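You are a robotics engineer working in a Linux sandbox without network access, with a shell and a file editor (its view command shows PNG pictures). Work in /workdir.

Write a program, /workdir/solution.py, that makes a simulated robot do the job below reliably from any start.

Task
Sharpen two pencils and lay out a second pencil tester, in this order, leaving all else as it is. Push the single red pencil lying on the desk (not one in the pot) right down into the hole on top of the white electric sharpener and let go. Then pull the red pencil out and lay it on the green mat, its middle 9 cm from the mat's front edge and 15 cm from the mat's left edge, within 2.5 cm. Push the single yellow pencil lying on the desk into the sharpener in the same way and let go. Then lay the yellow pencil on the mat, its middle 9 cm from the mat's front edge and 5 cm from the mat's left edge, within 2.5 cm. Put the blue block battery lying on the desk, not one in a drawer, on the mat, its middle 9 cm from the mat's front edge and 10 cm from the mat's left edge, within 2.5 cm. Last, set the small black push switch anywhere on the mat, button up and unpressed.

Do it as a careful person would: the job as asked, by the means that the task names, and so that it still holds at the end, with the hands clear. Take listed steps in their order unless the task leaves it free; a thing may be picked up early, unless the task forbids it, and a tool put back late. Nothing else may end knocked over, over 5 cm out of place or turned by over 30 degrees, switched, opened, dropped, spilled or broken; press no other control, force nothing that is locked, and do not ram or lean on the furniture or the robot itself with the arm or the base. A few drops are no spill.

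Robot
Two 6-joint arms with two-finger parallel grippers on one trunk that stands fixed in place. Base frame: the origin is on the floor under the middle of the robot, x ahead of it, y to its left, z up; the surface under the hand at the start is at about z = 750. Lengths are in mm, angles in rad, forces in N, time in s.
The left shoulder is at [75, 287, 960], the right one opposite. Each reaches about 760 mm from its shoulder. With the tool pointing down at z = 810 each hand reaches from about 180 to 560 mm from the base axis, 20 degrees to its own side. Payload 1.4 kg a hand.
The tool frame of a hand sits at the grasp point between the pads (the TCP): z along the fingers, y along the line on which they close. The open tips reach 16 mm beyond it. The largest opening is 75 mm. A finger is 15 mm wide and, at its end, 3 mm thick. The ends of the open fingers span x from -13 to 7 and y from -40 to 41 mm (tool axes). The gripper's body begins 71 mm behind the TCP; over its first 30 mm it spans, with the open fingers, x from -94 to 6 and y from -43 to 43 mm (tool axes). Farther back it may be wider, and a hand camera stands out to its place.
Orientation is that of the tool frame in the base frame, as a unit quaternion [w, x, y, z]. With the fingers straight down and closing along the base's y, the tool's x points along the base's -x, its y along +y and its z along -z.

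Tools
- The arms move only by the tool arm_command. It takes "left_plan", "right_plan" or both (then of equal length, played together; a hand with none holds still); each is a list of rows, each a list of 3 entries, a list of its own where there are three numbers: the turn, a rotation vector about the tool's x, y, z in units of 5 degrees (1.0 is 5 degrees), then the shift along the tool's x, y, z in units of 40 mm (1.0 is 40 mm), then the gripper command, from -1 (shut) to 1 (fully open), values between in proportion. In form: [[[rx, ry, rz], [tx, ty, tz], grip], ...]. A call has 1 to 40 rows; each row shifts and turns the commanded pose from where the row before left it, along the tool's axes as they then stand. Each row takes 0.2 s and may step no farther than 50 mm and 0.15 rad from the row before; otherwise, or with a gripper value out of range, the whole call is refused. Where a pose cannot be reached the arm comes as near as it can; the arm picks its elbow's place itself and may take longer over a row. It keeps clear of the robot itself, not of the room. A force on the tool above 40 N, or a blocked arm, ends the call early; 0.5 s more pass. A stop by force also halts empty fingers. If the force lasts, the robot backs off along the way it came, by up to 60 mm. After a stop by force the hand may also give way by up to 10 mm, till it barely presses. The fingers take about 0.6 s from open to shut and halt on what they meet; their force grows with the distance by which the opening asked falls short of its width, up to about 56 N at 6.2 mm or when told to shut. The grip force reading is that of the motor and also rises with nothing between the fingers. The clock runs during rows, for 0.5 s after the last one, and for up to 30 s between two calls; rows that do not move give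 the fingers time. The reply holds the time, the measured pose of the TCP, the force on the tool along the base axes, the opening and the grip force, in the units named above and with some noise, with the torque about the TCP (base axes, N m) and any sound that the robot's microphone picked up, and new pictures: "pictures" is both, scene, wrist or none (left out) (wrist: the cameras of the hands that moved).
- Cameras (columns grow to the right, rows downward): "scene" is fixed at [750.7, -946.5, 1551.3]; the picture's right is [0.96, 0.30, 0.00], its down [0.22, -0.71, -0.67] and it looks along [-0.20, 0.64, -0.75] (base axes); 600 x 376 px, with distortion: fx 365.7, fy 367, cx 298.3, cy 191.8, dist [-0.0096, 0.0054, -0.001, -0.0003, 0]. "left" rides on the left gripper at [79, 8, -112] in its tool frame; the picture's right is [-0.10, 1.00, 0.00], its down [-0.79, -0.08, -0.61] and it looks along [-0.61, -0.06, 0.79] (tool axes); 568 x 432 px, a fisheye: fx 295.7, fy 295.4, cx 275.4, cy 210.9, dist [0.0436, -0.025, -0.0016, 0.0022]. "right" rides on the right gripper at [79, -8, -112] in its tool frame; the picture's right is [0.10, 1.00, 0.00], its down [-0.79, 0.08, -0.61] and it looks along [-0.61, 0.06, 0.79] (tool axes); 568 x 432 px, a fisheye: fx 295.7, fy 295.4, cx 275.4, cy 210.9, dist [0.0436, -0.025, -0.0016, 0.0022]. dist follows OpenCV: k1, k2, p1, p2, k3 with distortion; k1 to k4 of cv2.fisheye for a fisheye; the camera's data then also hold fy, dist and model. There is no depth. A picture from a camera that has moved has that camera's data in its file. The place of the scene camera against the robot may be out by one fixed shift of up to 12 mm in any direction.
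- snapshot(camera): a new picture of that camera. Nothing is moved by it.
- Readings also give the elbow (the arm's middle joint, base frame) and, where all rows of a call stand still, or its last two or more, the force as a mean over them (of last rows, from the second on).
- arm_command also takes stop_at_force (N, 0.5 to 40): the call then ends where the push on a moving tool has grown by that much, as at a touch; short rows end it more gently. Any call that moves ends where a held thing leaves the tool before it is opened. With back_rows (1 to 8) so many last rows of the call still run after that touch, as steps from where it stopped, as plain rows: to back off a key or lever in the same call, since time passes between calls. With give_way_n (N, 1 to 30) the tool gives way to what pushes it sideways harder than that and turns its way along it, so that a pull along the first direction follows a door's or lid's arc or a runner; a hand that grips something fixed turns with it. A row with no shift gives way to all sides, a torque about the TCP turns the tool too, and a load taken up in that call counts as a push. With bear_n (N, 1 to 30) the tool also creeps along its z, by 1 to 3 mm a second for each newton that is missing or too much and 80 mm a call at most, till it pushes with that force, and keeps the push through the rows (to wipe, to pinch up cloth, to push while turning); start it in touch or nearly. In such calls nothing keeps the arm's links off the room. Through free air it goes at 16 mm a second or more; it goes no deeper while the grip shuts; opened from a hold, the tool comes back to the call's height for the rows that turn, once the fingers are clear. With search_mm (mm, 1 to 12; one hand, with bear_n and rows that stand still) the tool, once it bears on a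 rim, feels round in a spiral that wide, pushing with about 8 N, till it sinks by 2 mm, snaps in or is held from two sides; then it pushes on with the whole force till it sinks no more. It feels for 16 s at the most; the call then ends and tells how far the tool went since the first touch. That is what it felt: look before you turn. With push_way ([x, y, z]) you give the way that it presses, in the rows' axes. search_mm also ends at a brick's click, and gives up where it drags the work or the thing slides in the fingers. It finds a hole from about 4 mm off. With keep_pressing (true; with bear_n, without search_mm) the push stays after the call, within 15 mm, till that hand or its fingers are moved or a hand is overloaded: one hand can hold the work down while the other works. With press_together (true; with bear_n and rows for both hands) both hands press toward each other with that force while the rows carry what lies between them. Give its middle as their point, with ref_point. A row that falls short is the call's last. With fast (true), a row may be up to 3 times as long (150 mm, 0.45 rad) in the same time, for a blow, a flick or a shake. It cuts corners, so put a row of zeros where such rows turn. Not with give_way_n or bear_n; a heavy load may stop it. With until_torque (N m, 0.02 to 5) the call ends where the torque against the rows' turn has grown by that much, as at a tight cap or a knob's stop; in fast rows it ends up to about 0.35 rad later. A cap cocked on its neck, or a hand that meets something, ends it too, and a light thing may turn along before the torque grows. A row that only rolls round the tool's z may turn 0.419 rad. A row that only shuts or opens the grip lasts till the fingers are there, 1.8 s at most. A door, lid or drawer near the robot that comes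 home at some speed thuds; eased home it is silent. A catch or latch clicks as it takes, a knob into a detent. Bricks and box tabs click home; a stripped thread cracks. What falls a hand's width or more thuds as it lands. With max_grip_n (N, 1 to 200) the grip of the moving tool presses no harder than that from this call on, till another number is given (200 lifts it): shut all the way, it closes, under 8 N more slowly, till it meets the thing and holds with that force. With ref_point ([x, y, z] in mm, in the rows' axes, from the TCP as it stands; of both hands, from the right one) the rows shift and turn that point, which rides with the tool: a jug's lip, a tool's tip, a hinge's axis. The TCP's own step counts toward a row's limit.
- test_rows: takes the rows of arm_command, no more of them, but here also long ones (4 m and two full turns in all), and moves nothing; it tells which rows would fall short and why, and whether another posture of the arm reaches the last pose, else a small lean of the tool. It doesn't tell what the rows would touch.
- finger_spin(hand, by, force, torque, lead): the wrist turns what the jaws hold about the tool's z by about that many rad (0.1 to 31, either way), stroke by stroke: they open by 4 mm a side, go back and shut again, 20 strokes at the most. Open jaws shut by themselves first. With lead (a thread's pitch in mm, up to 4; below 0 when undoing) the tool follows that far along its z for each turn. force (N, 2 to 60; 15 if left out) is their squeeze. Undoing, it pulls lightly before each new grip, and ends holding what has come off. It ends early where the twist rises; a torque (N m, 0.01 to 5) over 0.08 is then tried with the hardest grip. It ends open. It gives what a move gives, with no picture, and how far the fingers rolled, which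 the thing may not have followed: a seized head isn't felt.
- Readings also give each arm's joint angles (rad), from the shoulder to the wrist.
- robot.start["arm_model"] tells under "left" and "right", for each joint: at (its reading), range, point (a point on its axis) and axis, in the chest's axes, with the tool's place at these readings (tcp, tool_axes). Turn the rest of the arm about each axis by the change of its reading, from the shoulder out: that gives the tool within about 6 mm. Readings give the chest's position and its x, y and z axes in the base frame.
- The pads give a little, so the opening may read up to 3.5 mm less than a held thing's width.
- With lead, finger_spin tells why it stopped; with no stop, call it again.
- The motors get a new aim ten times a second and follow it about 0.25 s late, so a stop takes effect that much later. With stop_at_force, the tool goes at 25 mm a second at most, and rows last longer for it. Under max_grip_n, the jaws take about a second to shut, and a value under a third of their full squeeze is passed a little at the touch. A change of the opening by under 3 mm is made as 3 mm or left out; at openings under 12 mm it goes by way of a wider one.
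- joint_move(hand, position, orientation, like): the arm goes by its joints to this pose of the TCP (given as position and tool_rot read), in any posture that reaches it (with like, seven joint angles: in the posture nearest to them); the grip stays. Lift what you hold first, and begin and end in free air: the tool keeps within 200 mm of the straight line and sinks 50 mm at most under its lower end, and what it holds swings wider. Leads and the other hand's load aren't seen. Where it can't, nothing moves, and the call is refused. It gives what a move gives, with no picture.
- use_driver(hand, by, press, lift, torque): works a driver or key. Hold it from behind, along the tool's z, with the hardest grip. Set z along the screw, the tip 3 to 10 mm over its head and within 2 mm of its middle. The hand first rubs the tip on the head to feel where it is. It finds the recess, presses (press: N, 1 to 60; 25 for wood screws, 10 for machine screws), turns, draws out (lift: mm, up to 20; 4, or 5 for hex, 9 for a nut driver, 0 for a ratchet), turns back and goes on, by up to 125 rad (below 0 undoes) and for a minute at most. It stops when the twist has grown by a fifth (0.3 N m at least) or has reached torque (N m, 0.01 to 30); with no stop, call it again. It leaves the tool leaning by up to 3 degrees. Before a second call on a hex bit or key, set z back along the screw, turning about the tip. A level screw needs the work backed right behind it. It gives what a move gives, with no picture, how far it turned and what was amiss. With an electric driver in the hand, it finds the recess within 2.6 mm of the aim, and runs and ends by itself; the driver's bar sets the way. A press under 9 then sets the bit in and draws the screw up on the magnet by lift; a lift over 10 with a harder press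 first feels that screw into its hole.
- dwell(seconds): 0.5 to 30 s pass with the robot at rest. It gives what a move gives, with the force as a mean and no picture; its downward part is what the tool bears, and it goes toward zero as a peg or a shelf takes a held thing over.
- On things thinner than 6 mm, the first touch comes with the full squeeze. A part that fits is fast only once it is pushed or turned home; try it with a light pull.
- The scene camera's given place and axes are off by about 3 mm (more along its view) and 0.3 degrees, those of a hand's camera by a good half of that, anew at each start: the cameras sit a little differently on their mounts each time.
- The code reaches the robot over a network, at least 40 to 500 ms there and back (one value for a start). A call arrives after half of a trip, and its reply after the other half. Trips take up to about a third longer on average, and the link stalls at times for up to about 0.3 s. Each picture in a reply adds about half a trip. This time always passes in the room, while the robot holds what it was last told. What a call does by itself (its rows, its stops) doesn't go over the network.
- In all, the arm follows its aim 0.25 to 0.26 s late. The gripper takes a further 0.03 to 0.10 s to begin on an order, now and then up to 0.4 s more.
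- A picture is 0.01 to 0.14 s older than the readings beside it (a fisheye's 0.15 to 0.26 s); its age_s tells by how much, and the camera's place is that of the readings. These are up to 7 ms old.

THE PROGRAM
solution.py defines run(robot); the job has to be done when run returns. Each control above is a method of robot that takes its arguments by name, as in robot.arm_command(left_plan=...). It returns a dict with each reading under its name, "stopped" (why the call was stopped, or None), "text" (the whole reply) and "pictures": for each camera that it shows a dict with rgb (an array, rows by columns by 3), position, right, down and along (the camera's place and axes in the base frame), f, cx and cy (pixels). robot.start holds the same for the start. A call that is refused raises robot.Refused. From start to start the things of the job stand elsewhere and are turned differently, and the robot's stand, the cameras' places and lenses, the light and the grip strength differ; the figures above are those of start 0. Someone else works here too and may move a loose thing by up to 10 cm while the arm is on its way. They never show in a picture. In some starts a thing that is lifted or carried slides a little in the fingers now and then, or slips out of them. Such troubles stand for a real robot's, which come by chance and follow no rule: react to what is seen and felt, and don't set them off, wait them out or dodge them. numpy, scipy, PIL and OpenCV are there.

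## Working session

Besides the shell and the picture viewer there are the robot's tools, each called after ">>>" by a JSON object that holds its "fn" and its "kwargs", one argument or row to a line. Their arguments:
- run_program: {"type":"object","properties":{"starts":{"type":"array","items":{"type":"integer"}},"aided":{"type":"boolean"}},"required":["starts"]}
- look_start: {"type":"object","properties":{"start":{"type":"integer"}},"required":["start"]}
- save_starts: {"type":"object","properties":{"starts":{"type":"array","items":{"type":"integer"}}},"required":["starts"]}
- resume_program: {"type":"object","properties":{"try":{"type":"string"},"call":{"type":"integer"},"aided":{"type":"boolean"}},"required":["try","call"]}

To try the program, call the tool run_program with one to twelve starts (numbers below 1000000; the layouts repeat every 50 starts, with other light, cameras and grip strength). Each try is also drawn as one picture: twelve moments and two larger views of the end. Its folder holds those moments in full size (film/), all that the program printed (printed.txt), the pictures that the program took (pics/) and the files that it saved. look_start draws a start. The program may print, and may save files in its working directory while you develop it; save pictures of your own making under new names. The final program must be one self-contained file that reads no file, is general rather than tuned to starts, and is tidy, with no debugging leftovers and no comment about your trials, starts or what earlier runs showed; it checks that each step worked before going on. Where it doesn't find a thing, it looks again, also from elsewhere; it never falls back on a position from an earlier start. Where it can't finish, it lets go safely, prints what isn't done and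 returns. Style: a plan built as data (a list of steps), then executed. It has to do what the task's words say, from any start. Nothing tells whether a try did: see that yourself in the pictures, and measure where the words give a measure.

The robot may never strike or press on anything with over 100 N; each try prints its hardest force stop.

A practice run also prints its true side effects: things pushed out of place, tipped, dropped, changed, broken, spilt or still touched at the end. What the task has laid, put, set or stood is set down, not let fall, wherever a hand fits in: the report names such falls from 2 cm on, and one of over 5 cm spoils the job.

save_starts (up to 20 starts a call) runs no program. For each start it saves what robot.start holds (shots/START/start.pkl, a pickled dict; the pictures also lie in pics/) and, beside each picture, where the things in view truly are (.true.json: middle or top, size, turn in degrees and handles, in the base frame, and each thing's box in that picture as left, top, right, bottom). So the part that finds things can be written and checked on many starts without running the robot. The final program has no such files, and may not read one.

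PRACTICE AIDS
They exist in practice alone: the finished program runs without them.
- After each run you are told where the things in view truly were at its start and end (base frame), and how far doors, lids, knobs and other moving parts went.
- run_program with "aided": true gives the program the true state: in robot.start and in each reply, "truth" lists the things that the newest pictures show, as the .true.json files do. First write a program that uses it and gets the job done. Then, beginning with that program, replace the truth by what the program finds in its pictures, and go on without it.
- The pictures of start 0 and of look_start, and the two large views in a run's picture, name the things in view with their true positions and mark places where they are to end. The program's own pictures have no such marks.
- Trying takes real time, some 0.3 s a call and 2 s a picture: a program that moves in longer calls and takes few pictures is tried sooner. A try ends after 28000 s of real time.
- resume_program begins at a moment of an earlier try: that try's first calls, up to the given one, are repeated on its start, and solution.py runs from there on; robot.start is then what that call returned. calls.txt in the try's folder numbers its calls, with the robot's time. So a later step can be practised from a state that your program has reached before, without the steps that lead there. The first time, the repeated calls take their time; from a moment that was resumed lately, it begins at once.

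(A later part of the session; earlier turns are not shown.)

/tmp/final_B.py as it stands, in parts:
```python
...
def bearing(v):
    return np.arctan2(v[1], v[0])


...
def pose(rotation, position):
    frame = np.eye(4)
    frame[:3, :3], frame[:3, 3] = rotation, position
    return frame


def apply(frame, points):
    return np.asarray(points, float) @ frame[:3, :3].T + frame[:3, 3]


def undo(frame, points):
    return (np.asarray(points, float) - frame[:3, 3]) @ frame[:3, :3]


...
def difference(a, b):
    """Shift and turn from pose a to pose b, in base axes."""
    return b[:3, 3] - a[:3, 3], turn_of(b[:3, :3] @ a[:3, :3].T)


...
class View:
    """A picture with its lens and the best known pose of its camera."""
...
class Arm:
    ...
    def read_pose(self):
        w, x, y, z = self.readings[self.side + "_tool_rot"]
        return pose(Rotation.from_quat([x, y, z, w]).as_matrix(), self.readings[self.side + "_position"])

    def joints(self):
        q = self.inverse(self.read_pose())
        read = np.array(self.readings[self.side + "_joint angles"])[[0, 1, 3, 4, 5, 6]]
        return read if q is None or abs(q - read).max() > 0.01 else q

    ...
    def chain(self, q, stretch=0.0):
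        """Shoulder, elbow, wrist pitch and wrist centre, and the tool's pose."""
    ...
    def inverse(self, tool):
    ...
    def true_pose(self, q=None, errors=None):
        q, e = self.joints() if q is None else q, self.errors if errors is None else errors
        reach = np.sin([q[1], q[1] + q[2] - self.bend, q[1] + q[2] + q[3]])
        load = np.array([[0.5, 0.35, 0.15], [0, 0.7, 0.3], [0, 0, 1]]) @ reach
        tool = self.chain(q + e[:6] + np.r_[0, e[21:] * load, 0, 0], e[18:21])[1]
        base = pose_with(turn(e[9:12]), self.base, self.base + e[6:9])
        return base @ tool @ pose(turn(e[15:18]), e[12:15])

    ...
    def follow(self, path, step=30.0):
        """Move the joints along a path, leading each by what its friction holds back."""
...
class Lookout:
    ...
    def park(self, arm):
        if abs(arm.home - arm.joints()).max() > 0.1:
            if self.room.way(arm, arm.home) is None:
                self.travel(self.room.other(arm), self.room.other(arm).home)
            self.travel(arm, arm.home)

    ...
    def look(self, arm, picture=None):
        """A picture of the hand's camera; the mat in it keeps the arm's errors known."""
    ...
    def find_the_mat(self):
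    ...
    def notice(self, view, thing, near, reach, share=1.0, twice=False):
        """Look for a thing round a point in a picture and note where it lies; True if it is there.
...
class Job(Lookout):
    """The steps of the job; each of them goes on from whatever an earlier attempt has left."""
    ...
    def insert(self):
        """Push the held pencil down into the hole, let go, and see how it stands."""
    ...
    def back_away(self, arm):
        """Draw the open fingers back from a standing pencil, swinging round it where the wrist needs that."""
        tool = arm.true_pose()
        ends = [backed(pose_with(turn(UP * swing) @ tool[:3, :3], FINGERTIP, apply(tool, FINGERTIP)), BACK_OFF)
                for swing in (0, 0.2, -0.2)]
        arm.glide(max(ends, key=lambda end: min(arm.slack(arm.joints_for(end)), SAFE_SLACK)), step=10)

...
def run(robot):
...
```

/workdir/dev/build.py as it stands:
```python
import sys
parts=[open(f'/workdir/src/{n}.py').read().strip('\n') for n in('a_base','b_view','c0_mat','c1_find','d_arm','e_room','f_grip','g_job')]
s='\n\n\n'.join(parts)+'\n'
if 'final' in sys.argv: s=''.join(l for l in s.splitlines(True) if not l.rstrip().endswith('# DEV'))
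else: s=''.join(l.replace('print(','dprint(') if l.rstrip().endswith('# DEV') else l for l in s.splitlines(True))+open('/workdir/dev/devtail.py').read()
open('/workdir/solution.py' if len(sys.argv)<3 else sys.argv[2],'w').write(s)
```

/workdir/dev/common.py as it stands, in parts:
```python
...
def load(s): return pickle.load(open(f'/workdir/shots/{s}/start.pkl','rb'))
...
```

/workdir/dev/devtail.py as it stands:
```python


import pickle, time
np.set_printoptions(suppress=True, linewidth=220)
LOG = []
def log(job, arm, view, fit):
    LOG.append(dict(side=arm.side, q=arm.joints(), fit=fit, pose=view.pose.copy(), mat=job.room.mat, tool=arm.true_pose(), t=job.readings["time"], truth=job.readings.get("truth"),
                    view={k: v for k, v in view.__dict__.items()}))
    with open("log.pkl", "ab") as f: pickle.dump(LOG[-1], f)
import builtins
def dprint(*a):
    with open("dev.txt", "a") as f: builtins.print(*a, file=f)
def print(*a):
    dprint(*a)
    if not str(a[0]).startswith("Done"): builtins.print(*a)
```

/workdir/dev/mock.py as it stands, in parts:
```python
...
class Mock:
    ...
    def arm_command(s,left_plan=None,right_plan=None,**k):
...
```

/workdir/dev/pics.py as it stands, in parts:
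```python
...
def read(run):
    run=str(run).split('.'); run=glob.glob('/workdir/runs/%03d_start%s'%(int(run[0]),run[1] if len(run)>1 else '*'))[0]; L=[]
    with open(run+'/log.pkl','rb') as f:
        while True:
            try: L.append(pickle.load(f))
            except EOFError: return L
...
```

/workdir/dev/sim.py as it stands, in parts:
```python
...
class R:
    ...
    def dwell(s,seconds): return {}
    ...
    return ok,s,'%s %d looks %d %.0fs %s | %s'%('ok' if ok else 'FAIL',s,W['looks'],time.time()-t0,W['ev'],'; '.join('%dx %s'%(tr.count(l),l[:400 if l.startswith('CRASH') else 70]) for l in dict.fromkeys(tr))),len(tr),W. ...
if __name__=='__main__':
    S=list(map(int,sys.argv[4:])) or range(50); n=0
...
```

```bash
cd /workdir && cat > dev/replay.py <<'EOF'
import sys,glob,json,pickle,importlib.util,numpy as np
from PIL import Image
from scipy.spatial.transform import Rotation
np.set_printoptions(suppress=True,linewidth=200)
def module(path):
    spec=importlib.util.spec_from_file_location('S',path); S=importlib.util.module_from_spec(spec); spec.loader.exec_module(S); return S
def replay(S,run):
    class R: pass
    robot=R(); robot.start=pickle.load(open(f'/workdir/shots/{run.split("start")[1]}/start.pkl','rb'))
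    job=S.Job(robot); job.find_the_mat()
    for f in sorted(glob.glob(f'/workdir/runs/{run}/pics/*.png')):
        n,side=f.split('/')[-1][:-4].split('_')
        if n=='000': continue
        p=json.load(open(f[:-3]+'json')); p['rgb']=np.array(Image.open(f).convert('RGB'))
        arm=job.arms[side=='right']; tool=S.View(p).pose@np.linalg.inv(arm.mount)
        x,y,z,w=Rotation.from_matrix(tool[:3,:3]).as_quat()
        job.readings[side+'_tool_rot']=[w,x,y,z]; job.readings[side+'_position']=tool[:3,3]
        job.readings[side+'_joint angles']=np.insert(arm.inverse(tool),2,0)
        before=arm.true_pose(); 
        yield int(n),job,arm,job.look(arm,p),before
if __name__=='__main__':
    S=module('/tmp/final_B.py')
    for n,job,arm,view,before in replay(S,'034_start5440'):
        if arm.side=='left': continue
        d=S.difference(before,arm.true_pose())
        s=''
        if n>=226:
            ok=job.notice(view,S.RED,S.apply(job.room.mat,[100,-155,0]),40,0.8)
            if ok:
                P=job.room.places[S.RED]; s=f'mat {S.undo(job.room.mat,P[:3,3]).round(1)} yaw {np.degrees(S.bearing(P[:3,0])):.0f} tip-in-pencil {S.undo(P,S.apply(arm.true_pose(),S.FINGERTIP)).round(1)} z {(P[:3,:3].T@arm.true_pose()[:3,2]).round(2)}'
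        print(n,len(arm.sightings),d[0].round(1),np.degrees(arm.joints()).round(),s)
    print(np.degrees(arm.range).round(), np.degrees(arm.errors[:6]).round(1), arm.errors[6:9].round(1), arm.errors[12:15].round(1))
EOF
python3 dev/replay.py
```

```text
14 2 [2.6 1.5 3.9] [15. 27. 90. 49. 72. 13.] 
17 3 [ 0.5 -0.7  0.4] [31. 26. 88. 50. 96. 30.] 
19 4 [-2.2  3.5  0.3] [ 27.  25.  89.  55.  81. -62.] 
43 5 [2.4 1.  1.1] [ 29.  31. 102. -10.  61.  79.] 
46 6 [ 0.  -0.1 -2.2] [ 70.  62.  52.  54. 146. -98.] 
48 6 [-0.   0.  -0.1] [ 70.  62.  52.  54. 146. -98.] 
62 6 [-0.2  0.  -0. ] [ 70.  62.  52.  54. 146. -98.] 
69 6 [0. 0. 0.] [ 26.  66.  47.  48.  27. 103.] 
84 6 [0. 0. 0.] [ 27.  67.  36.  59.  36. 103.] 
98 6 [0. 0. 0.] [ 26.  66.  40.  55.  27. 104.] 
117 6 [0. 0. 0.] [ 26.  68.  47.  44.  27. 105.] 
130 6 [0. 0. 0.] [ 27.  68.  39.  54.  36. 103.] 
143 6 [0. 0. 0.] [ 26.  66.  43.  50.  28. 104.] 
156 6 [0. 0. 0.] [ 26.  68.  47.  44.  28. 104.] 
167 6 [0. 0. 0.] [ 27.  68.  41.  51.  36. 102.] 
180 6 [0. 0. 0.] [ 26.  66.  43.  51.  28. 104.] 
192 6 [0. 0. 0.] [ 29.  51. 102. -65.  29.  -7.] 
210 7 [-1.   0.7 -0. ] [ 4. 47. 70. 48. 78. 27.] 
226 7 [-0.3 -0.1 -0.9] [ 3. 46. 70. 48. 78. 26.] mat [ 123.4 -149.1    3.5] yaw 159 tip-in-pencil [16.2 27.4 69. ] z [-0.04 -0.25 -0.97]
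229 8 [ 0.2 -0.7  0. ] [ 15.  44.  77.  38. 100.  35.] mat [ 123.7 -148.     3.5] yaw 159 tip-in-pencil [21.9 -4.1 54.6] z [-0.29 -0.01 -0.96]
231 9 [0.3 0.7 0.5] [ 13.  51.  75.  31. 100.  34.] mat [ 121.9 -148.7    3.5] yaw 159 tip-in-pencil [ -6.3 -10.   10.2] z [-0.32 -0.02 -0.95]
247 10 [-0.1  0.2 -0.3] [ 4. 38. 81. 36. 82. 62.] mat [ 128.5 -150.1    3.5] yaw 159 tip-in-pencil [-0.9  6.  93. ] z [-0.22 -0.26 -0.94]
250 11 [ 0.3 -0.3  0.1] [ 16.  39.  87.  26. 105.  35.] mat [ 128.9 -149.     3.5] yaw 159 tip-in-pencil [18.3 -3.2 53.1] z [-0.43 -0.01 -0.91]
252 12 [0.3 0.4 0.2] [ 14.  48.  82.  19. 104.  33.] mat [ 127.8 -151.1    3.5] yaw 159 tip-in-pencil [-15.5 -14.2  10.6] z [-0.45 -0.03 -0.89]
268 12 [-0. -0. -0.] [ 3. 40. 78. 37. 82. 62.] mat [ 124.9 -162.6    3.5] yaw 158 tip-in-pencil [-6.5 -6.9 88. ] z [-0.21 -0.26 -0.94]
271 13 [ 0.5 -0.2 -0.6] [ 18.  34. 101.  12. 110.  35.] mat [ 128.4 -162.8    3.5] yaw 158 tip-in-pencil [31.3 -3.3 44.6] z [-0.54 -0.01 -0.84]
273 14 [0.4 0.4 0.1] [ 15.  43.  95.   5. 109.  32.] mat [ 125.1 -164.1    3.5] yaw 157 tip-in-pencil [-12.9 -13.9   7.2] z [-0.57 -0.03 -0.82]
288 14 [0.1 0.1 0.4] [ 2. 40. 80. 36. 82. 60.] mat [ 122.6 -166.4    3.5] yaw 154 tip-in-pencil [-7.1  0.6 83.6] z [-0.18 -0.26 -0.95]
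291 14 [ 0.  -0.   0.2] [ 12.  45.  73.  40. 100.  37.] mat [ 122.8 -165.5    3.5] yaw 154 tip-in-pencil [ 7.  -5.8 63.6] z [-0.3  -0.02 -0.95]
293 14 [-0.1  0.  -0. ] [ 11.  52.  74.  31. 100.  35.] mat [ 123.  -167.1    3.5] yaw 154 tip-in-pencil [-12.6  -9.9   6.8] z [-0.32 -0.03 -0.95]
[[-148.  173.]
 [ -88.  118.]
 [   2.  175.]
 [ -88.   88.]
 [   2.  178.]
 [-118.  118.]] [ 0.6 -0.1  0.4  6.9  0.2  0.6] [18.1  6.2 -3.2] [-2.9 -1.4  1.1]
```

```bash
cd /workdir && cat runs/*/dev.txt | grep "heard" | sed 's/[0-9.]\+/N/g' | cut -c1-260 | sort | uniq -c | sort -rn | head -20; grep -c . runs/034_start5440/calls.txt; grep -n joint_move runs/034_start5440/calls.txt; awk '$2>195 && $2<275 {printf "%s %s %s;", $1,$2,substr($4,1,4)}' runs/034_start5440/calls.txt; grep -l retaken runs/*/dev.txt | tr '\n' ' '
```

```text
    577       heard right joints allow a turn about the tool's z of: [N, -N]
    260       heard stops so far: N, the hardest at N N
    191       heard left joints allow a turn about the tool's z of: [N, -N]
      9       heard left hand out of reach, approached as far as the arm can: row N (row N: the arm would meet the robot's body; short by N mm and N rad)
      8       heard right hand out of reach, approached as far as the arm can: row N (row N: the arm would meet the other arm; short by N mm and N rad)
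      7       heard right joints allow a turn about the tool's z of: [N, N]
      2       heard heard: thud
      1       heard stopped in row N (right hand): the force on the tool passed its limit at N N (the readings are from after the stop); the commanded pose is now the measured one
      1       heard stopped in row N (left hand): the force on the tool passed its limit at N N (the readings are from after the stop); the commanded pose is now the measured one
264
80:80 234.8 s joint_move
69 196.2 arm_;70 196.5 snap;71 201.9 arm_;72 208.1 arm_;73 213.2 arm_;74 213.5 snap;75 215.9 arm_;76 221.4 arm_;77 225.4 arm_;78 225.7 snap;79 233.7 arm_;80 234.8 join;81 241.9 arm_;82 242.2 snap;83 251.7 arm_;84 252.6 arm_;85 252.9 snap;86 258.3 arm_;87 263.6 arm_;88 268.8 arm_;89 269.0 snap;90 271.4 arm_;runs/012_start1/dev.txt runs/012_start9/dev.txt runs/023_start33/dev.txt runs/028_start3609/dev.txt 
```

```bash
cd /workdir && cat > solution.py <<'EOF'
import numpy as np
def show(r, tag):
    print(tag, r["right_position"], np.degrees(r["right_joint angles"]).round(1), r["left_position"])
    print("   ", [l[:230] for l in r["text"].split("\n") if not l.startswith(("left_", "right_", "chest", "time", "truth")) and "allow a turn" not in l])
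def run(robot):
    r = robot.start
    show(r, "start")
    z = [[[0, 0, 0], [0, 0, 0], 1]]
    for k in range(3):
        r = robot.joint_move(hand="left", position=list(r["left_position"]), orientation=list(r["left_tool_rot"]), like=list(r["left_joint angles"]))
        show(r, "joint_move")
        r = robot.arm_command(right_plan=z * 3)
        show(r, "still")
EOF
```

```text
(no output)
```

>>> {"fn": "resume_program", "kwargs": {
  "try": "034_start5440",
  "call": 79
}}

```text
start 5440: the program ran to its end; ended at 241 s after 6 calls; force stops 0; side effects: none; picture: runs/038_start5440/film.png
truly, at the start (base frame, mm): blunt pencil middle [349.0, -54.0, 753.0], turned 0.0 degrees; sharpener hole top [490.0, 120.0, 810.0], turned -90.0 degrees; craft mat middle [666.0, -350.0, 751.0], turned -90.0 degrees; blunt pencil middle [332.0, 24.0, 753.0], turned 180.0 degrees; block battery middle [374.0, -150.0, 759.0], turned -90.0 degrees; push switch middle [206.0, -204.0, 753.0], turned -114.0 degrees; electric pencil sharpener middle [490.0, 120.0, 798.0], turned -90.0 degrees; shavings drawer middle [475.0, 120.0, 764.0], slid to 0.0 (shut 0.0, open 48.0); beech block middle [403.0, 261.0, 754.0], turned -103.0 degrees; acrylic bar middle [437.0, 244.0, 752.0], turned -88.0 degrees; steel bar middle [471.0, 268.0, 752.0], turned -96.0 degrees; glued pencil middle [627.0, -268.0, 762.0], turned 9.0 degrees; copper strip middle [505.0, 250.0, 751.0], turned -81.0 degrees; glued pencil middle [631.0, -302.0, 762.0], turned 9.0 degrees; taped battery middle [644.0, -282.0, 762.0], turned -81.0 degrees; release card middle [501.0, -530.0, 753.0], turned -87.0 degrees
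truly, at the end (base frame, mm): blunt pencil middle [491.0, 123.0, 879.0], turned -91.0 degrees; sharpener hole top [490.0, 120.0, 810.0], turned -90.0 degrees; craft mat middle [666.0, -350.0, 751.0], turned -90.0 degrees; blunt pencil middle [332.0, 24.0, 753.0], turned 180.0 degrees; block battery middle [374.0, -150.0, 759.0], turned -90.0 degrees; push switch middle [206.0, -204.0, 753.0], turned -114.0 degrees; release card middle [501.0, -530.0, 753.0], turned -87.0 degrees; glued pencil middle [631.0, -302.0, 762.0], turned 9.0 degrees; glued pencil middle [627.0, -268.0, 762.0], turned 9.0 degrees; brass wool tin middle [420.0, -675.0, 766.0], turned -90.0 degrees
truly, parts that move: shavings drawer slides from 0 (shut) to 48 (open) mm: 0 at the start, 0 to 0 on the way, 0 at the end; tester button slides from 0 (shut) to 2 (open) mm: -0 at the start, -0 to -0 on the way, -0 at the end; top right parts cabinet drawer slides from 0 (shut) to 125 (open) mm: 0 at the start, 0 to 0 on the way, 0 at the end
start [242.5, -336.0, 993.4] [ -9.6  -9.3   0.  110.   79.3  89.3  -9.6] [88.1, 128.5, 1465.7]
    ["left hand out of reach, approached as far as the arm can: row 31 (row 31: the arm can't take that pose from this posture; short by 29.0 mm and 0.052 rad)"]
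joint_move [242.5, -336.0, 993.3] [ -9.6  -9.3   0.  110.   79.2  89.3  -9.6] [89.2, 129.1, 1465.6]
    []
still [242.3, -336.1, 993.3] [ -9.5  -9.2   0.  110.   79.3  89.4  -9.6] [86.8, 128.9, 1465.5]
    []
joint_move [242.3, -336.1, 993.3] [ -9.5  -9.2   0.  110.   79.3  89.4  -9.6] [88.1, 129.1, 1465.2]
    []
still [242.3, -336.1, 993.3] [ -9.5  -9.3   0.  110.   79.3  89.4  -9.6] [87.7, 129.0, 1465.2]
    []
joint_move [242.3, -336.1, 993.3] [ -9.5  -9.3   0.  110.   79.3  89.4  -9.6] [89.2, 129.1, 1465.3]
    []
still [242.2, -336.1, 993.2] [ -9.5  -9.3   0.  110.   79.3  89.4  -9.6] [89.0, 129.1, 1465.3]
    []
```

```bash
cd /workdir && cat > solution.py <<'EOF'
import numpy as np
def run(robot):
    r = robot.start
    print(r.get("right_position"), np.degrees(r["right_joint angles"]).round(1), r["left_position"])
    print("   ", [l[:230] for l in r["text"].split("\n") if not l.startswith(("left_", "right_", "chest", "time", "truth")) and "allow a turn" not in l])
EOF
grep -h "where" runs/035_*/dev.txt | sed 's/.*\] \[\[/[[/' | cut -c1-100 | sort | uniq -c | sort -rn | head -8
```

```text
     13 Trouble: the push switch is nowhere to be seen
      2 [[8.0, 31.0, 90.0, 54.0, 93.0, 24.0], [-9.0, -7.0, 105.0, 83.0, 90.0, -10.0]]
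      2 [[-39.0, 5.0, 145.0, -52.0, 90.0, -2.0], [-10.0, -7.0, 104.0, 83.0, 90.0, -10.0]]
      1 [[8.0, 31.0, 90.0, 54.0, 93.0, 24.0], [-10.0, -7.0, 105.0, 84.0, 90.0, -10.0]]
      1 [[8.0, 30.0, 90.0, 54.0, 93.0, 24.0], [-9.0, -8.0, 105.0, 84.0, 90.0, -10.0]]
      1 [[8.0, 30.0, 90.0, 54.0, 93.0, 24.0], [-10.0, -8.0, 105.0, 83.0, 90.0, -10.0]]
      1 [[8.0, 30.0, 90.0, 54.0, 93.0, 24.0], [-10.0, -7.0, 105.0, 83.0, 90.0, -10.0]]
      1 [[8.0, 30.0, 90.0, 53.0, 93.0, 24.0], [-9.0, -7.0, 105.0, 83.0, 90.0, -10.0]]
```

>>> {"fn": "resume_program", "kwargs": {
  "try": "034_start5440",
  "call": 77
}}

```text
start 5440: the program ran to its end; ended at 226 s after 0 calls; force stops 0; side effects: none; picture: runs/039_start5440/film.png
truly, at the start (base frame, mm): blunt pencil middle [349.0, -54.0, 753.0], turned 0.0 degrees; sharpener hole top [490.0, 120.0, 810.0], turned -90.0 degrees; craft mat middle [666.0, -350.0, 751.0], turned -90.0 degrees; blunt pencil middle [332.0, 24.0, 753.0], turned 180.0 degrees; block battery middle [374.0, -150.0, 759.0], turned -90.0 degrees; push switch middle [206.0, -204.0, 753.0], turned -114.0 degrees; electric pencil sharpener middle [490.0, 120.0, 798.0], turned -90.0 degrees; shavings drawer middle [475.0, 120.0, 764.0], slid to 0.0 (shut 0.0, open 48.0); beech block middle [403.0, 261.0, 754.0], turned -103.0 degrees; acrylic bar middle [437.0, 244.0, 752.0], turned -88.0 degrees; steel bar middle [471.0, 268.0, 752.0], turned -96.0 degrees; glued pencil middle [627.0, -268.0, 762.0], turned 9.0 degrees; copper strip middle [505.0, 250.0, 751.0], turned -81.0 degrees; glued pencil middle [631.0, -302.0, 762.0], turned 9.0 degrees; taped battery middle [644.0, -282.0, 762.0], turned -81.0 degrees; release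 card middle [501.0, -530.0, 753.0], turned -87.0 degrees
truly, at the end (base frame, mm): blunt pencil middle [491.0, 123.0, 879.0], turned -91.0 degrees; sharpener hole top [490.0, 120.0, 810.0], turned -90.0 degrees; craft mat middle [666.0, -350.0, 751.0], turned -90.0 degrees; blunt pencil middle [332.0, 24.0, 753.0], turned 180.0 degrees; block battery middle [374.0, -150.0, 759.0], turned -90.0 degrees; push switch middle [206.0, -204.0, 753.0], turned -114.0 degrees; electric pencil sharpener middle [490.0, 120.0, 798.0], turned -90.0 degrees; shavings drawer middle [475.0, 120.0, 764.0], slid to 0.0 (shut 0.0, open 48.0); copper strip middle [505.0, 250.0, 751.0], turned -81.0 degrees; acrylic bar middle [437.0, 244.0, 752.0], turned -88.0 degrees; steel bar middle [471.0, 268.0, 752.0], turned -96.0 degrees; beech block middle [403.0, 261.0, 754.0], turned -103.0 degrees; sharpener cord middle [658.0, 127.0, 763.0]; glass test dish middle [445.0, 370.0, 765.0], turned -90.0 degrees; battery meter middle [650.0, 350.0, 762.0], turned -90.0 degrees; block battery middle [700.0, 35.0, 774.0], turned -105.0 degrees
truly, parts that move: shavings drawer slides from 0 (shut) to 48 (open) mm: 0 at the start, 0 to 0 on the way, 0 at the end; tester button slides from 0 (shut) to 2 (open) mm: -0 at the start, -0 to -0 on the way, -0 at the end; top right parts cabinet drawer slides from 0 (shut) to 125 (open) mm: 0 at the start, 0 to 0 on the way, 0 at the end
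[242.9, -335.9, 993.6] [ -9.5  -9.2   0.  109.9  79.3  89.3  -9.6] [503.5, 185.3, 925.5]
    []
```

>>> {"fn": "resume_program", "kwargs": {
  "try": "034_start5440",
  "call": 55
}}

```text
start 5440: the program ran to its end; ended at 140 s after 0 calls; force stops 0; side effects: none; picture: runs/040_start5440/film.png
truly, at the start (base frame, mm): blunt pencil middle [349.0, -54.0, 753.0], turned 0.0 degrees; sharpener hole top [490.0, 120.0, 810.0], turned -90.0 degrees; craft mat middle [666.0, -350.0, 751.0], turned -90.0 degrees; blunt pencil middle [332.0, 24.0, 753.0], turned 180.0 degrees; block battery middle [374.0, -150.0, 759.0], turned -90.0 degrees; push switch middle [206.0, -204.0, 753.0], turned -114.0 degrees; electric pencil sharpener middle [490.0, 120.0, 798.0], turned -90.0 degrees; shavings drawer middle [475.0, 120.0, 764.0], slid to 0.0 (shut 0.0, open 48.0); beech block middle [403.0, 261.0, 754.0], turned -103.0 degrees; acrylic bar middle [437.0, 244.0, 752.0], turned -88.0 degrees; steel bar middle [471.0, 268.0, 752.0], turned -96.0 degrees; glued pencil middle [627.0, -268.0, 762.0], turned 9.0 degrees; copper strip middle [505.0, 250.0, 751.0], turned -81.0 degrees; glued pencil middle [631.0, -302.0, 762.0], turned 9.0 degrees; taped battery middle [644.0, -282.0, 762.0], turned -81.0 degrees; release card middle [501.0, -530.0, 753.0], turned -87.0 degrees
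truly, at the end (base frame, mm): blunt pencil middle [491.0, 123.0, 879.0], turned -91.0 degrees; sharpener hole top [490.0, 120.0, 810.0], turned -90.0 degrees; craft mat middle [666.0, -350.0, 751.0], turned -90.0 degrees; blunt pencil middle [332.0, 24.0, 753.0], turned 180.0 degrees; block battery middle [374.0, -150.0, 759.0], turned -90.0 degrees; push switch middle [206.0, -204.0, 753.0], turned -114.0 degrees; electric pencil sharpener middle [490.0, 120.0, 798.0], turned -90.0 degrees; shavings drawer middle [475.0, 120.0, 764.0], slid to 0.0 (shut 0.0, open 48.0); copper strip middle [505.0, 250.0, 751.0], turned -81.0 degrees; acrylic bar middle [437.0, 244.0, 752.0], turned -88.0 degrees; steel bar middle [471.0, 268.0, 752.0], turned -96.0 degrees; beech block middle [403.0, 261.0, 754.0], turned -103.0 degrees; sharpener cord middle [658.0, 127.0, 763.0]; glass test dish middle [445.0, 370.0, 765.0], turned -90.0 degrees; battery meter middle [650.0, 350.0, 762.0], turned -90.0 degrees; block battery middle [700.0, 35.0, 774.0], turned -105.0 degrees
truly, parts that move: shavings drawer slides from 0 (shut) to 48 (open) mm: 0 at the start, 0 to 0 on the way, 0 at the end; tester button slides from 0 (shut) to 2 (open) mm: -0 at the start, -0 to -0 on the way, -0 at the end
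[246.3, -339.0, 1012.1] [ -9.6  -7.3   0.  104.2  83.8  90.   -9.6] [500.8, 187.3, 925.2]
    []
```

>>> {"fn": "resume_program", "kwargs": {
  "try": "034_start5440",
  "call": 66
}}

```text
start 5440: the program ran to its end; ended at 183 s after 0 calls; force stops 0; side effects: none; picture: runs/041_start5440/film.png
truly, at the start (base frame, mm): blunt pencil middle [349.0, -54.0, 753.0], turned 0.0 degrees; sharpener hole top [490.0, 120.0, 810.0], turned -90.0 degrees; craft mat middle [666.0, -350.0, 751.0], turned -90.0 degrees; blunt pencil middle [332.0, 24.0, 753.0], turned 180.0 degrees; block battery middle [374.0, -150.0, 759.0], turned -90.0 degrees; push switch middle [206.0, -204.0, 753.0], turned -114.0 degrees; electric pencil sharpener middle [490.0, 120.0, 798.0], turned -90.0 degrees; shavings drawer middle [475.0, 120.0, 764.0], slid to 0.0 (shut 0.0, open 48.0); beech block middle [403.0, 261.0, 754.0], turned -103.0 degrees; acrylic bar middle [437.0, 244.0, 752.0], turned -88.0 degrees; steel bar middle [471.0, 268.0, 752.0], turned -96.0 degrees; glued pencil middle [627.0, -268.0, 762.0], turned 9.0 degrees; copper strip middle [505.0, 250.0, 751.0], turned -81.0 degrees; glued pencil middle [631.0, -302.0, 762.0], turned 9.0 degrees; taped battery middle [644.0, -282.0, 762.0], turned -81.0 degrees; release card middle [501.0, -530.0, 753.0], turned -87.0 degrees
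truly, at the end (base frame, mm): blunt pencil middle [491.0, 123.0, 879.0], turned -91.0 degrees; sharpener hole top [490.0, 120.0, 810.0], turned -90.0 degrees; craft mat middle [666.0, -350.0, 751.0], turned -90.0 degrees; blunt pencil middle [332.0, 24.0, 753.0], turned 180.0 degrees; block battery middle [374.0, -150.0, 759.0], turned -90.0 degrees; push switch middle [206.0, -204.0, 753.0], turned -114.0 degrees; electric pencil sharpener middle [490.0, 120.0, 798.0], turned -90.0 degrees; shavings drawer middle [475.0, 120.0, 764.0], slid to 0.0 (shut 0.0, open 48.0); copper strip middle [505.0, 250.0, 751.0], turned -81.0 degrees; acrylic bar middle [437.0, 244.0, 752.0], turned -88.0 degrees; steel bar middle [471.0, 268.0, 752.0], turned -96.0 degrees; beech block middle [403.0, 261.0, 754.0], turned -103.0 degrees; sharpener cord middle [658.0, 127.0, 763.0]; glass test dish middle [445.0, 370.0, 765.0], turned -90.0 degrees; battery meter middle [650.0, 350.0, 762.0], turned -90.0 degrees; push switch button middle [206.0, -204.0, 759.0], slid to -0.0 (shut 0.0, open 2.0)
truly, parts that move: shavings drawer slides from 0 (shut) to 48 (open) mm: 0 at the start, 0 to 0 on the way, 0 at the end; push switch button slides from 0 (shut) to 2 (open) mm: -0 at the start, -0 to -0 on the way, -0 at the end; top right parts cabinet drawer slides from 0 (shut) to 125 (open) mm: 0 at the start, 0 to 0 on the way, 0 at the end
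[242.8, -338.4, 1011.2] [ -9.6  -9.    0.  105.7  83.   90.1  -9.3] [503.9, 186.4, 929.0]
    []
```

```bash
cd /workdir && cat runs/*/dev.txt | grep -o "short by [0-9.]* mm and [0-9.]* rad" | sort -k3 -n | head -8; python3 dev/build.py && cat >> solution.py <<'EOF'

def run(robot):
    job = Job(robot); job.find_the_mat()
    left, arm = job.arms
    job.park(left); job.park(arm)
    real = robot.arm_command
    class Proxy:
        Refused = robot.Refused
        def arm_command(self, **k):
            t = robot.test_rows(**k)["text"]
            r = real(**k)
            extra = [l[:200] for l in r["text"].split("\n") if not l.startswith(("left_", "right_", "chest", "time", "truth", "stops so")) and "allow a turn" not in l]
            builtins.print("   rows", len(list(k.values())[0]), "| test:", t[:220].replace("\n", " / "), "| reply:", extra)
            return r
    arm.robot = Proxy()
    builtins.print("bend", np.degrees(arm.bend))
    for q in ([26, 56, 47, 48, 27, 103], [27, 57, 36, 59, 36, 103], [26, 56, 40, 55, 27, 104]):
        for goal in (np.radians(q), arm.home):
            try:
                arm.follow([goal])
            except Trouble as t:
                builtins.print(t)
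            builtins.print(np.degrees(goal).round(), "lead", np.degrees(arm.aim - arm.joints()).round(1), difference(arm.chain(arm.aim)[1], arm.read_pose())[0].round(1))
EOF
```

```text
short by 7.0 mm and 0.017 rad
short by 7.0 mm and 0.017 rad
short by 10.0 mm and 0.0 rad
short by 10.0 mm and 0.0 rad
short by 10.0 mm and 0.0 rad
short by 10.0 mm and 0.0 rad
short by 11.0 mm and 0.0 rad
short by 11.0 mm and 0.0 rad
```

>>> {"fn": "run_program", "kwargs": {
  "starts": [5440],
  "aided": true
}}

```text
start 5440: the program ran to its end; ended at 38 s after 14 calls; force stops 0; side effects: none; picture: runs/042_start5440/film.png
truly, at the start (base frame, mm): blunt pencil middle [349.0, -54.0, 753.0], turned 0.0 degrees; sharpener hole top [490.0, 120.0, 810.0], turned -90.0 degrees; craft mat middle [666.0, -350.0, 751.0], turned -90.0 degrees; blunt pencil middle [332.0, 24.0, 753.0], turned 180.0 degrees; block battery middle [374.0, -150.0, 759.0], turned -90.0 degrees; push switch middle [206.0, -204.0, 753.0], turned -114.0 degrees; electric pencil sharpener middle [490.0, 120.0, 798.0], turned -90.0 degrees; shavings drawer middle [475.0, 120.0, 764.0], slid to 0.0 (shut 0.0, open 48.0); beech block middle [403.0, 261.0, 754.0], turned -103.0 degrees; acrylic bar middle [437.0, 244.0, 752.0], turned -88.0 degrees; steel bar middle [471.0, 268.0, 752.0], turned -96.0 degrees; glued pencil middle [627.0, -268.0, 762.0], turned 9.0 degrees; copper strip middle [505.0, 250.0, 751.0], turned -81.0 degrees; glued pencil middle [631.0, -302.0, 762.0], turned 9.0 degrees; taped battery middle [644.0, -282.0, 762.0], turned -81.0 degrees; release card middle [501.0, -530.0, 753.0], turned -87.0 degrees
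truly, at the end (base frame, mm): blunt pencil middle [349.0, -54.0, 753.0], turned 0.0 degrees; sharpener hole top [490.0, 120.0, 810.0], turned -90.0 degrees; craft mat middle [666.0, -350.0, 751.0], turned -90.0 degrees; blunt pencil middle [332.0, 24.0, 753.0], turned 180.0 degrees; block battery middle [374.0, -150.0, 759.0], turned -90.0 degrees; push switch middle [206.0, -204.0, 753.0], turned -114.0 degrees; tester button middle [267.0, 500.0, 777.0], slid to -0.0 (shut 0.0, open 2.0); finished pencil tester middle [272.0, 500.0, 762.0], turned -90.0 degrees; beech block middle [403.0, 261.0, 754.0], turned -103.0 degrees; water beaker middle [440.0, 475.0, 796.0], turned -90.0 degrees; glass test dish middle [445.0, 370.0, 765.0], turned -90.0 degrees; acrylic bar middle [437.0, 244.0, 752.0], turned -88.0 degrees; steel bar middle [471.0, 268.0, 752.0], turned -96.0 degrees; roll of clear tape middle [420.0, 565.0, 759.0], turned -90.0 degrees; copper strip middle [505.0, 250.0, 751.0], turned -81.0 degrees; electric pencil sharpener middle [490.0, 120.0, 798.0], turned -90.0 degrees
truly, parts that move: shavings drawer slides from 0 (shut) to 48 (open) mm: 0 at the start, 0 to 0 on the way, 0 at the end; tester button slides from 0 (shut) to 2 (open) mm: -0 at the start, -0 to -0 on the way, -0 at the end
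bend 13.757526893125375
   rows 21 | test: every row is in reach | reply: []
[ 26.  56.  47.  48.  27. 103.] lead [ 0.   1.  -1.6  0.7 -0.6  0.1] [-1.2 -1.3  0. ]
   rows 21 | test: every row is in reach | reply: []
[-10.  -7. 105.  83.  90. -10.] lead [ 0.  -0.1  0.2 -0.   0.4 -0. ] [0.9 1.1 0.5]
   rows 21 | test: every row is in reach | reply: []
[ 27.  57.  36.  59.  36. 103.] lead [ 0.2  0.2  0.7 -0.3 -0.6  0.9] [ 1.9 -2.2  4.2]
   rows 21 | test: every row is in reach | reply: []
[-10.  -7. 105.  83.  90. -10.] lead [ 0.1 -0.5  0.8 -0.1  0.2 -0.1] [ 3.1 -0.1  1.4]
   rows 21 | test: every row is in reach | reply: []
[ 26.  56.  40.  55.  27. 104.] lead [ 0.2  0.6 -1.1  0.3 -0.6  0.9] [ 0.3 -2.4 -1.5]
   rows 21 | test: every row is in reach | reply: []
[-10.  -7. 105.  83.  90. -10.] lead [-0.4 -0.6  0.4  0.1  0.4 -0.7] [ 2.8  2.5 -0.5]
```

```bash
cd /workdir && python3 - <<'EOF'
s=open('solution.py').read()
i=s.rindex("    for q in ([26, 56")
s=s[:i]+'''    arm.errors[:9] = [*np.radians([0.6, -0.1, 0.4, 6.9, 0.2, 0.6]), 18.1, 6.2, -3.2]
    def state(tag):
        builtins.print(tag, np.degrees(arm.aim).round(1), "lead", np.degrees(arm.aim - arm.joints()).round(1), difference(arm.chain(arm.aim)[1], arm.read_pose())[0].round(1))
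    for q in ([27, 65, 36, 59, 36, 103], [26, 64, 40, 55, 27, 104], [26, 64, 43, 50, 28, 104]):
        arm.follow([np.radians(q)]); state("there")
        try:
            job.back_away(arm)
        except Trouble as t:
            builtins.print(t)
        state("backed")
        arm.follow([arm.home]); state("home")
'''
open('solution.py','w').write(s)
EOF
```

```text
(no output)
```

>>> {"fn": "run_program", "kwargs": {
  "starts": [5440],
  "aided": true
}}

```text
start 5440: the program crashed; ended at 26 s after 12 calls; force stops 1, the hardest at 40 N; side effects: none; picture: runs/043_start5440/film.png
truly, at the start (base frame, mm): blunt pencil middle [349.0, -54.0, 753.0], turned 0.0 degrees; sharpener hole top [490.0, 120.0, 810.0], turned -90.0 degrees; craft mat middle [666.0, -350.0, 751.0], turned -90.0 degrees; blunt pencil middle [332.0, 24.0, 753.0], turned 180.0 degrees; block battery middle [374.0, -150.0, 759.0], turned -90.0 degrees; push switch middle [206.0, -204.0, 753.0], turned -114.0 degrees; electric pencil sharpener middle [490.0, 120.0, 798.0], turned -90.0 degrees; shavings drawer middle [475.0, 120.0, 764.0], slid to 0.0 (shut 0.0, open 48.0); beech block middle [403.0, 261.0, 754.0], turned -103.0 degrees; acrylic bar middle [437.0, 244.0, 752.0], turned -88.0 degrees; steel bar middle [471.0, 268.0, 752.0], turned -96.0 degrees; glued pencil middle [627.0, -268.0, 762.0], turned 9.0 degrees; copper strip middle [505.0, 250.0, 751.0], turned -81.0 degrees; glued pencil middle [631.0, -302.0, 762.0], turned 9.0 degrees; taped battery middle [644.0, -282.0, 762.0], turned -81.0 degrees; release card middle [501.0, -530.0, 753.0], turned -87.0 degrees
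truly, at the end (base frame, mm): blunt pencil middle [349.0, -54.0, 753.0], turned 0.0 degrees; sharpener hole top [490.0, 120.0, 810.0], turned -90.0 degrees; craft mat middle [666.0, -350.0, 751.0], turned -90.0 degrees; blunt pencil middle [332.0, 24.0, 753.0], turned 180.0 degrees; block battery middle [374.0, -150.0, 759.0], turned -90.0 degrees; push switch middle [206.0, -204.0, 753.0], turned -114.0 degrees; electric pencil sharpener middle [490.0, 120.0, 798.0], turned -90.0 degrees; shavings drawer middle [475.0, 120.0, 764.0], slid to 0.0 (shut 0.0, open 48.0); sharpener cord middle [658.0, 127.0, 763.0]; block battery middle [700.0, 35.0, 774.0], turned -105.0 degrees; copper strip middle [505.0, 250.0, 751.0], turned -81.0 degrees; acrylic bar middle [437.0, 244.0, 752.0], turned -88.0 degrees; tester button middle [267.0, 500.0, 777.0], slid to -0.0 (shut 0.0, open 2.0); steel bar middle [471.0, 268.0, 752.0], turned -96.0 degrees; beech block middle [403.0, 261.0, 754.0], turned -103.0 degrees; finished pencil tester middle [272.0, 500.0, 762.0], turned -90.0 degrees
truly, parts that move: shavings drawer slides from 0 (shut) to 48 (open) mm: 0 at the start, 0 to 0 on the way, 0 at the end; tester button slides from 0 (shut) to 2 (open) mm: -0 at the start, -0 to -0 on the way, -0 at the end
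bend 13.757526893125375
   rows 21 | test: every row is in reach | reply: []
there [ 27.2  65.4  35.7  58.7  35.7 103.2] lead [-0.   1.1 -1.1  0.7 -0.6  0.7] [-0.2 -0.8  3.1]
   rows 5 | test: every row is in reach | reply: []
backed [ 24.9  44.1  70.3  33.   39.7 117.4] lead [-0.3 -2.3  1.2 -1.8  0.4  0.7] [ -2.3   2.4 -16.4]
   rows 20 | test: every row is in reach | reply: []
home [ -9.9  -9.1 105.7  83.   90.4  -9.8] lead [-0.  -0.8  0.9 -0.3  0.2 -0.2] [2.9 0.2 1.1]
   rows 21 | test: every row is in reach | reply: []
there [ 26.2  64.4  39.6  54.7  26.7 104.2] lead [ 0.1  0.9 -1.   0.7 -0.7  0.4] [ 1.  -1.6  2. ]
   rows 5 | test: every row is in reach | reply: ['stopped in row 5 (right hand): the force on the tool passed its limit at 40 N (the readings are from after the stop); the commanded pose is now the measured one']
Traceback (most recent call last):
  File "solution.py", line 1637, in run
    job.back_away(arm)
    ~~~~~~~~~~~~~^^^^^
  File "solution.py", line 1474, in back_away
    arm.glide(max(ends, key=lambda end: min(arm.slack(arm.joints_for(end)), SAFE_SLACK)), step=10)
    ~~~~~~~~~^^^^^^^^^^^^^^^^^^^^^^^^^^^^^^^^^^^^^^^^^^^^^^^^^^^^^^^^^^^^^^^^^^^^^^^^^^^^^^^^^^^^^
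  File "solution.py", line 646, in glide
    self.follow(path, step + 10)
    ~~~~~~~~~~~^^^^^^^^^^^^^^^^^
  File "solution.py", line 636, in follow
    self.play(aims, step)
    ~~~~~~~~~^^^^^^^^^^^^
  File "solution.py", line 603, in play
    self.retake_aim()
    ~~~~~~~~~~~~~~~^^
  File "solution.py", line 611, in retake_aim
    self.readings.update(self.robot.joint_move(
                         ^^^^^^^^^^^^^^^^^^^^^
AttributeError: 'Proxy' object has no attribute 'joint_move'
```

```bash
cd /workdir && cat > solution.py <<'EOF'
import numpy as np
def run(robot):
    r = robot.start
    print(r["stopped"], [l[:230] for l in r["text"].split("\n") if not l.startswith(("left_", "chest", "truth"))])
    r = robot.dwell(seconds=2)
    print(r.get("right_position"), np.degrees(r["right_joint angles"]).round(1), r["right_wrist_force"])
EOF
```

```text
(no output)
```

>>> {"fn": "resume_program", "kwargs": {
  "try": "034_start5440",
  "call": 75
}}

```text
start 5440: the program ran to its end; ended at 217 s after 1 calls; force stops 1, the hardest at 40 N; side effects: none; picture: runs/044_start5440/film.png
truly, at the start (base frame, mm): blunt pencil middle [349.0, -54.0, 753.0], turned 0.0 degrees; sharpener hole top [490.0, 120.0, 810.0], turned -90.0 degrees; craft mat middle [666.0, -350.0, 751.0], turned -90.0 degrees; blunt pencil middle [332.0, 24.0, 753.0], turned 180.0 degrees; block battery middle [374.0, -150.0, 759.0], turned -90.0 degrees; push switch middle [206.0, -204.0, 753.0], turned -114.0 degrees; electric pencil sharpener middle [490.0, 120.0, 798.0], turned -90.0 degrees; shavings drawer middle [475.0, 120.0, 764.0], slid to 0.0 (shut 0.0, open 48.0); beech block middle [403.0, 261.0, 754.0], turned -103.0 degrees; acrylic bar middle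 [437.0, 244.0, 752.0], turned -88.0 degrees; steel bar middle [471.0, 268.0, 752.0], turned -96.0 degrees; glued pencil middle [627.0, -268.0, 762.0], turned 9.0 degrees; copper strip middle [505.0, 250.0, 751.0], turned -81.0 degrees; glued pencil middle [631.0, -302.0, 762.0], turned 9.0 degrees; taped battery middle [644.0, -282.0, 762.0], turned -81.0 degrees; release card middle [501.0, -530.0, 753.0], turned -87.0 degrees
truly, at the end (base frame, mm): blunt pencil middle [491.0, 123.0, 879.0], turned -91.0 degrees; sharpener hole top [490.0, 120.0, 810.0], turned -90.0 degrees; craft mat middle [666.0, -350.0, 751.0], turned -90.0 degrees; blunt pencil middle [332.0, 24.0, 753.0], turned 180.0 degrees; block battery middle [374.0, -150.0, 759.0], turned -90.0 degrees; push switch middle [206.0, -204.0, 753.0], turned -114.0 degrees; electric pencil sharpener middle [490.0, 120.0, 798.0], turned -90.0 degrees; shavings drawer middle [475.0, 120.0, 764.0], slid to 0.0 (shut 0.0, open 48.0); sharpener cord middle [658.0, 127.0, 763.0]; block battery middle [700.0, 35.0, 774.0], turned -105.0 degrees; copper strip middle [505.0, 250.0, 751.0], turned -81.0 degrees; acrylic bar middle [437.0, 244.0, 752.0], turned -88.0 degrees; steel bar middle [471.0, 268.0, 752.0], turned -96.0 degrees; beech block middle [403.0, 261.0, 754.0], turned -103.0 degrees; finished pencil tester middle [272.0, 500.0, 762.0], turned -90.0 degrees; glass test dish middle [445.0, 370.0, 765.0], turned -90.0 degrees
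truly, parts that move: shavings drawer slides from 0 (shut) to 48 (open) mm: 0 at the start, 0 to 0 on the way, 0 at the end; push switch button slides from 0 (shut) to 2 (open) mm: -0 at the start, -0 to -0 on the way, -0 at the end
None ['time: 215.9', 'right_position: [503.4, 70.2, 979.8]', 'right_tool_rot: [-0.386, 0.443, 0.718, 0.374]', 'right_wrist_force: [-28.2, -5.8, -3.9]', 'right_torque: [0.18, -0.51, -0.03]', 'right_gripper_width: 35.0', 'right_finger_force: 0.1', 'right_joint angles: [0.4, 1.157, 0.0, 0.593, 1.079, 0.459, 1.702]', 'right_elbow: [301.1, -198.2, 1066.0]', "right joints allow a turn about the tool's z of: [0.349, 0.0]"]
[501.4, 69.9, 949.0] [23.  69.   0.  35.  62.  26.4 97.6] [12.7, 3.2, -1.4]
```

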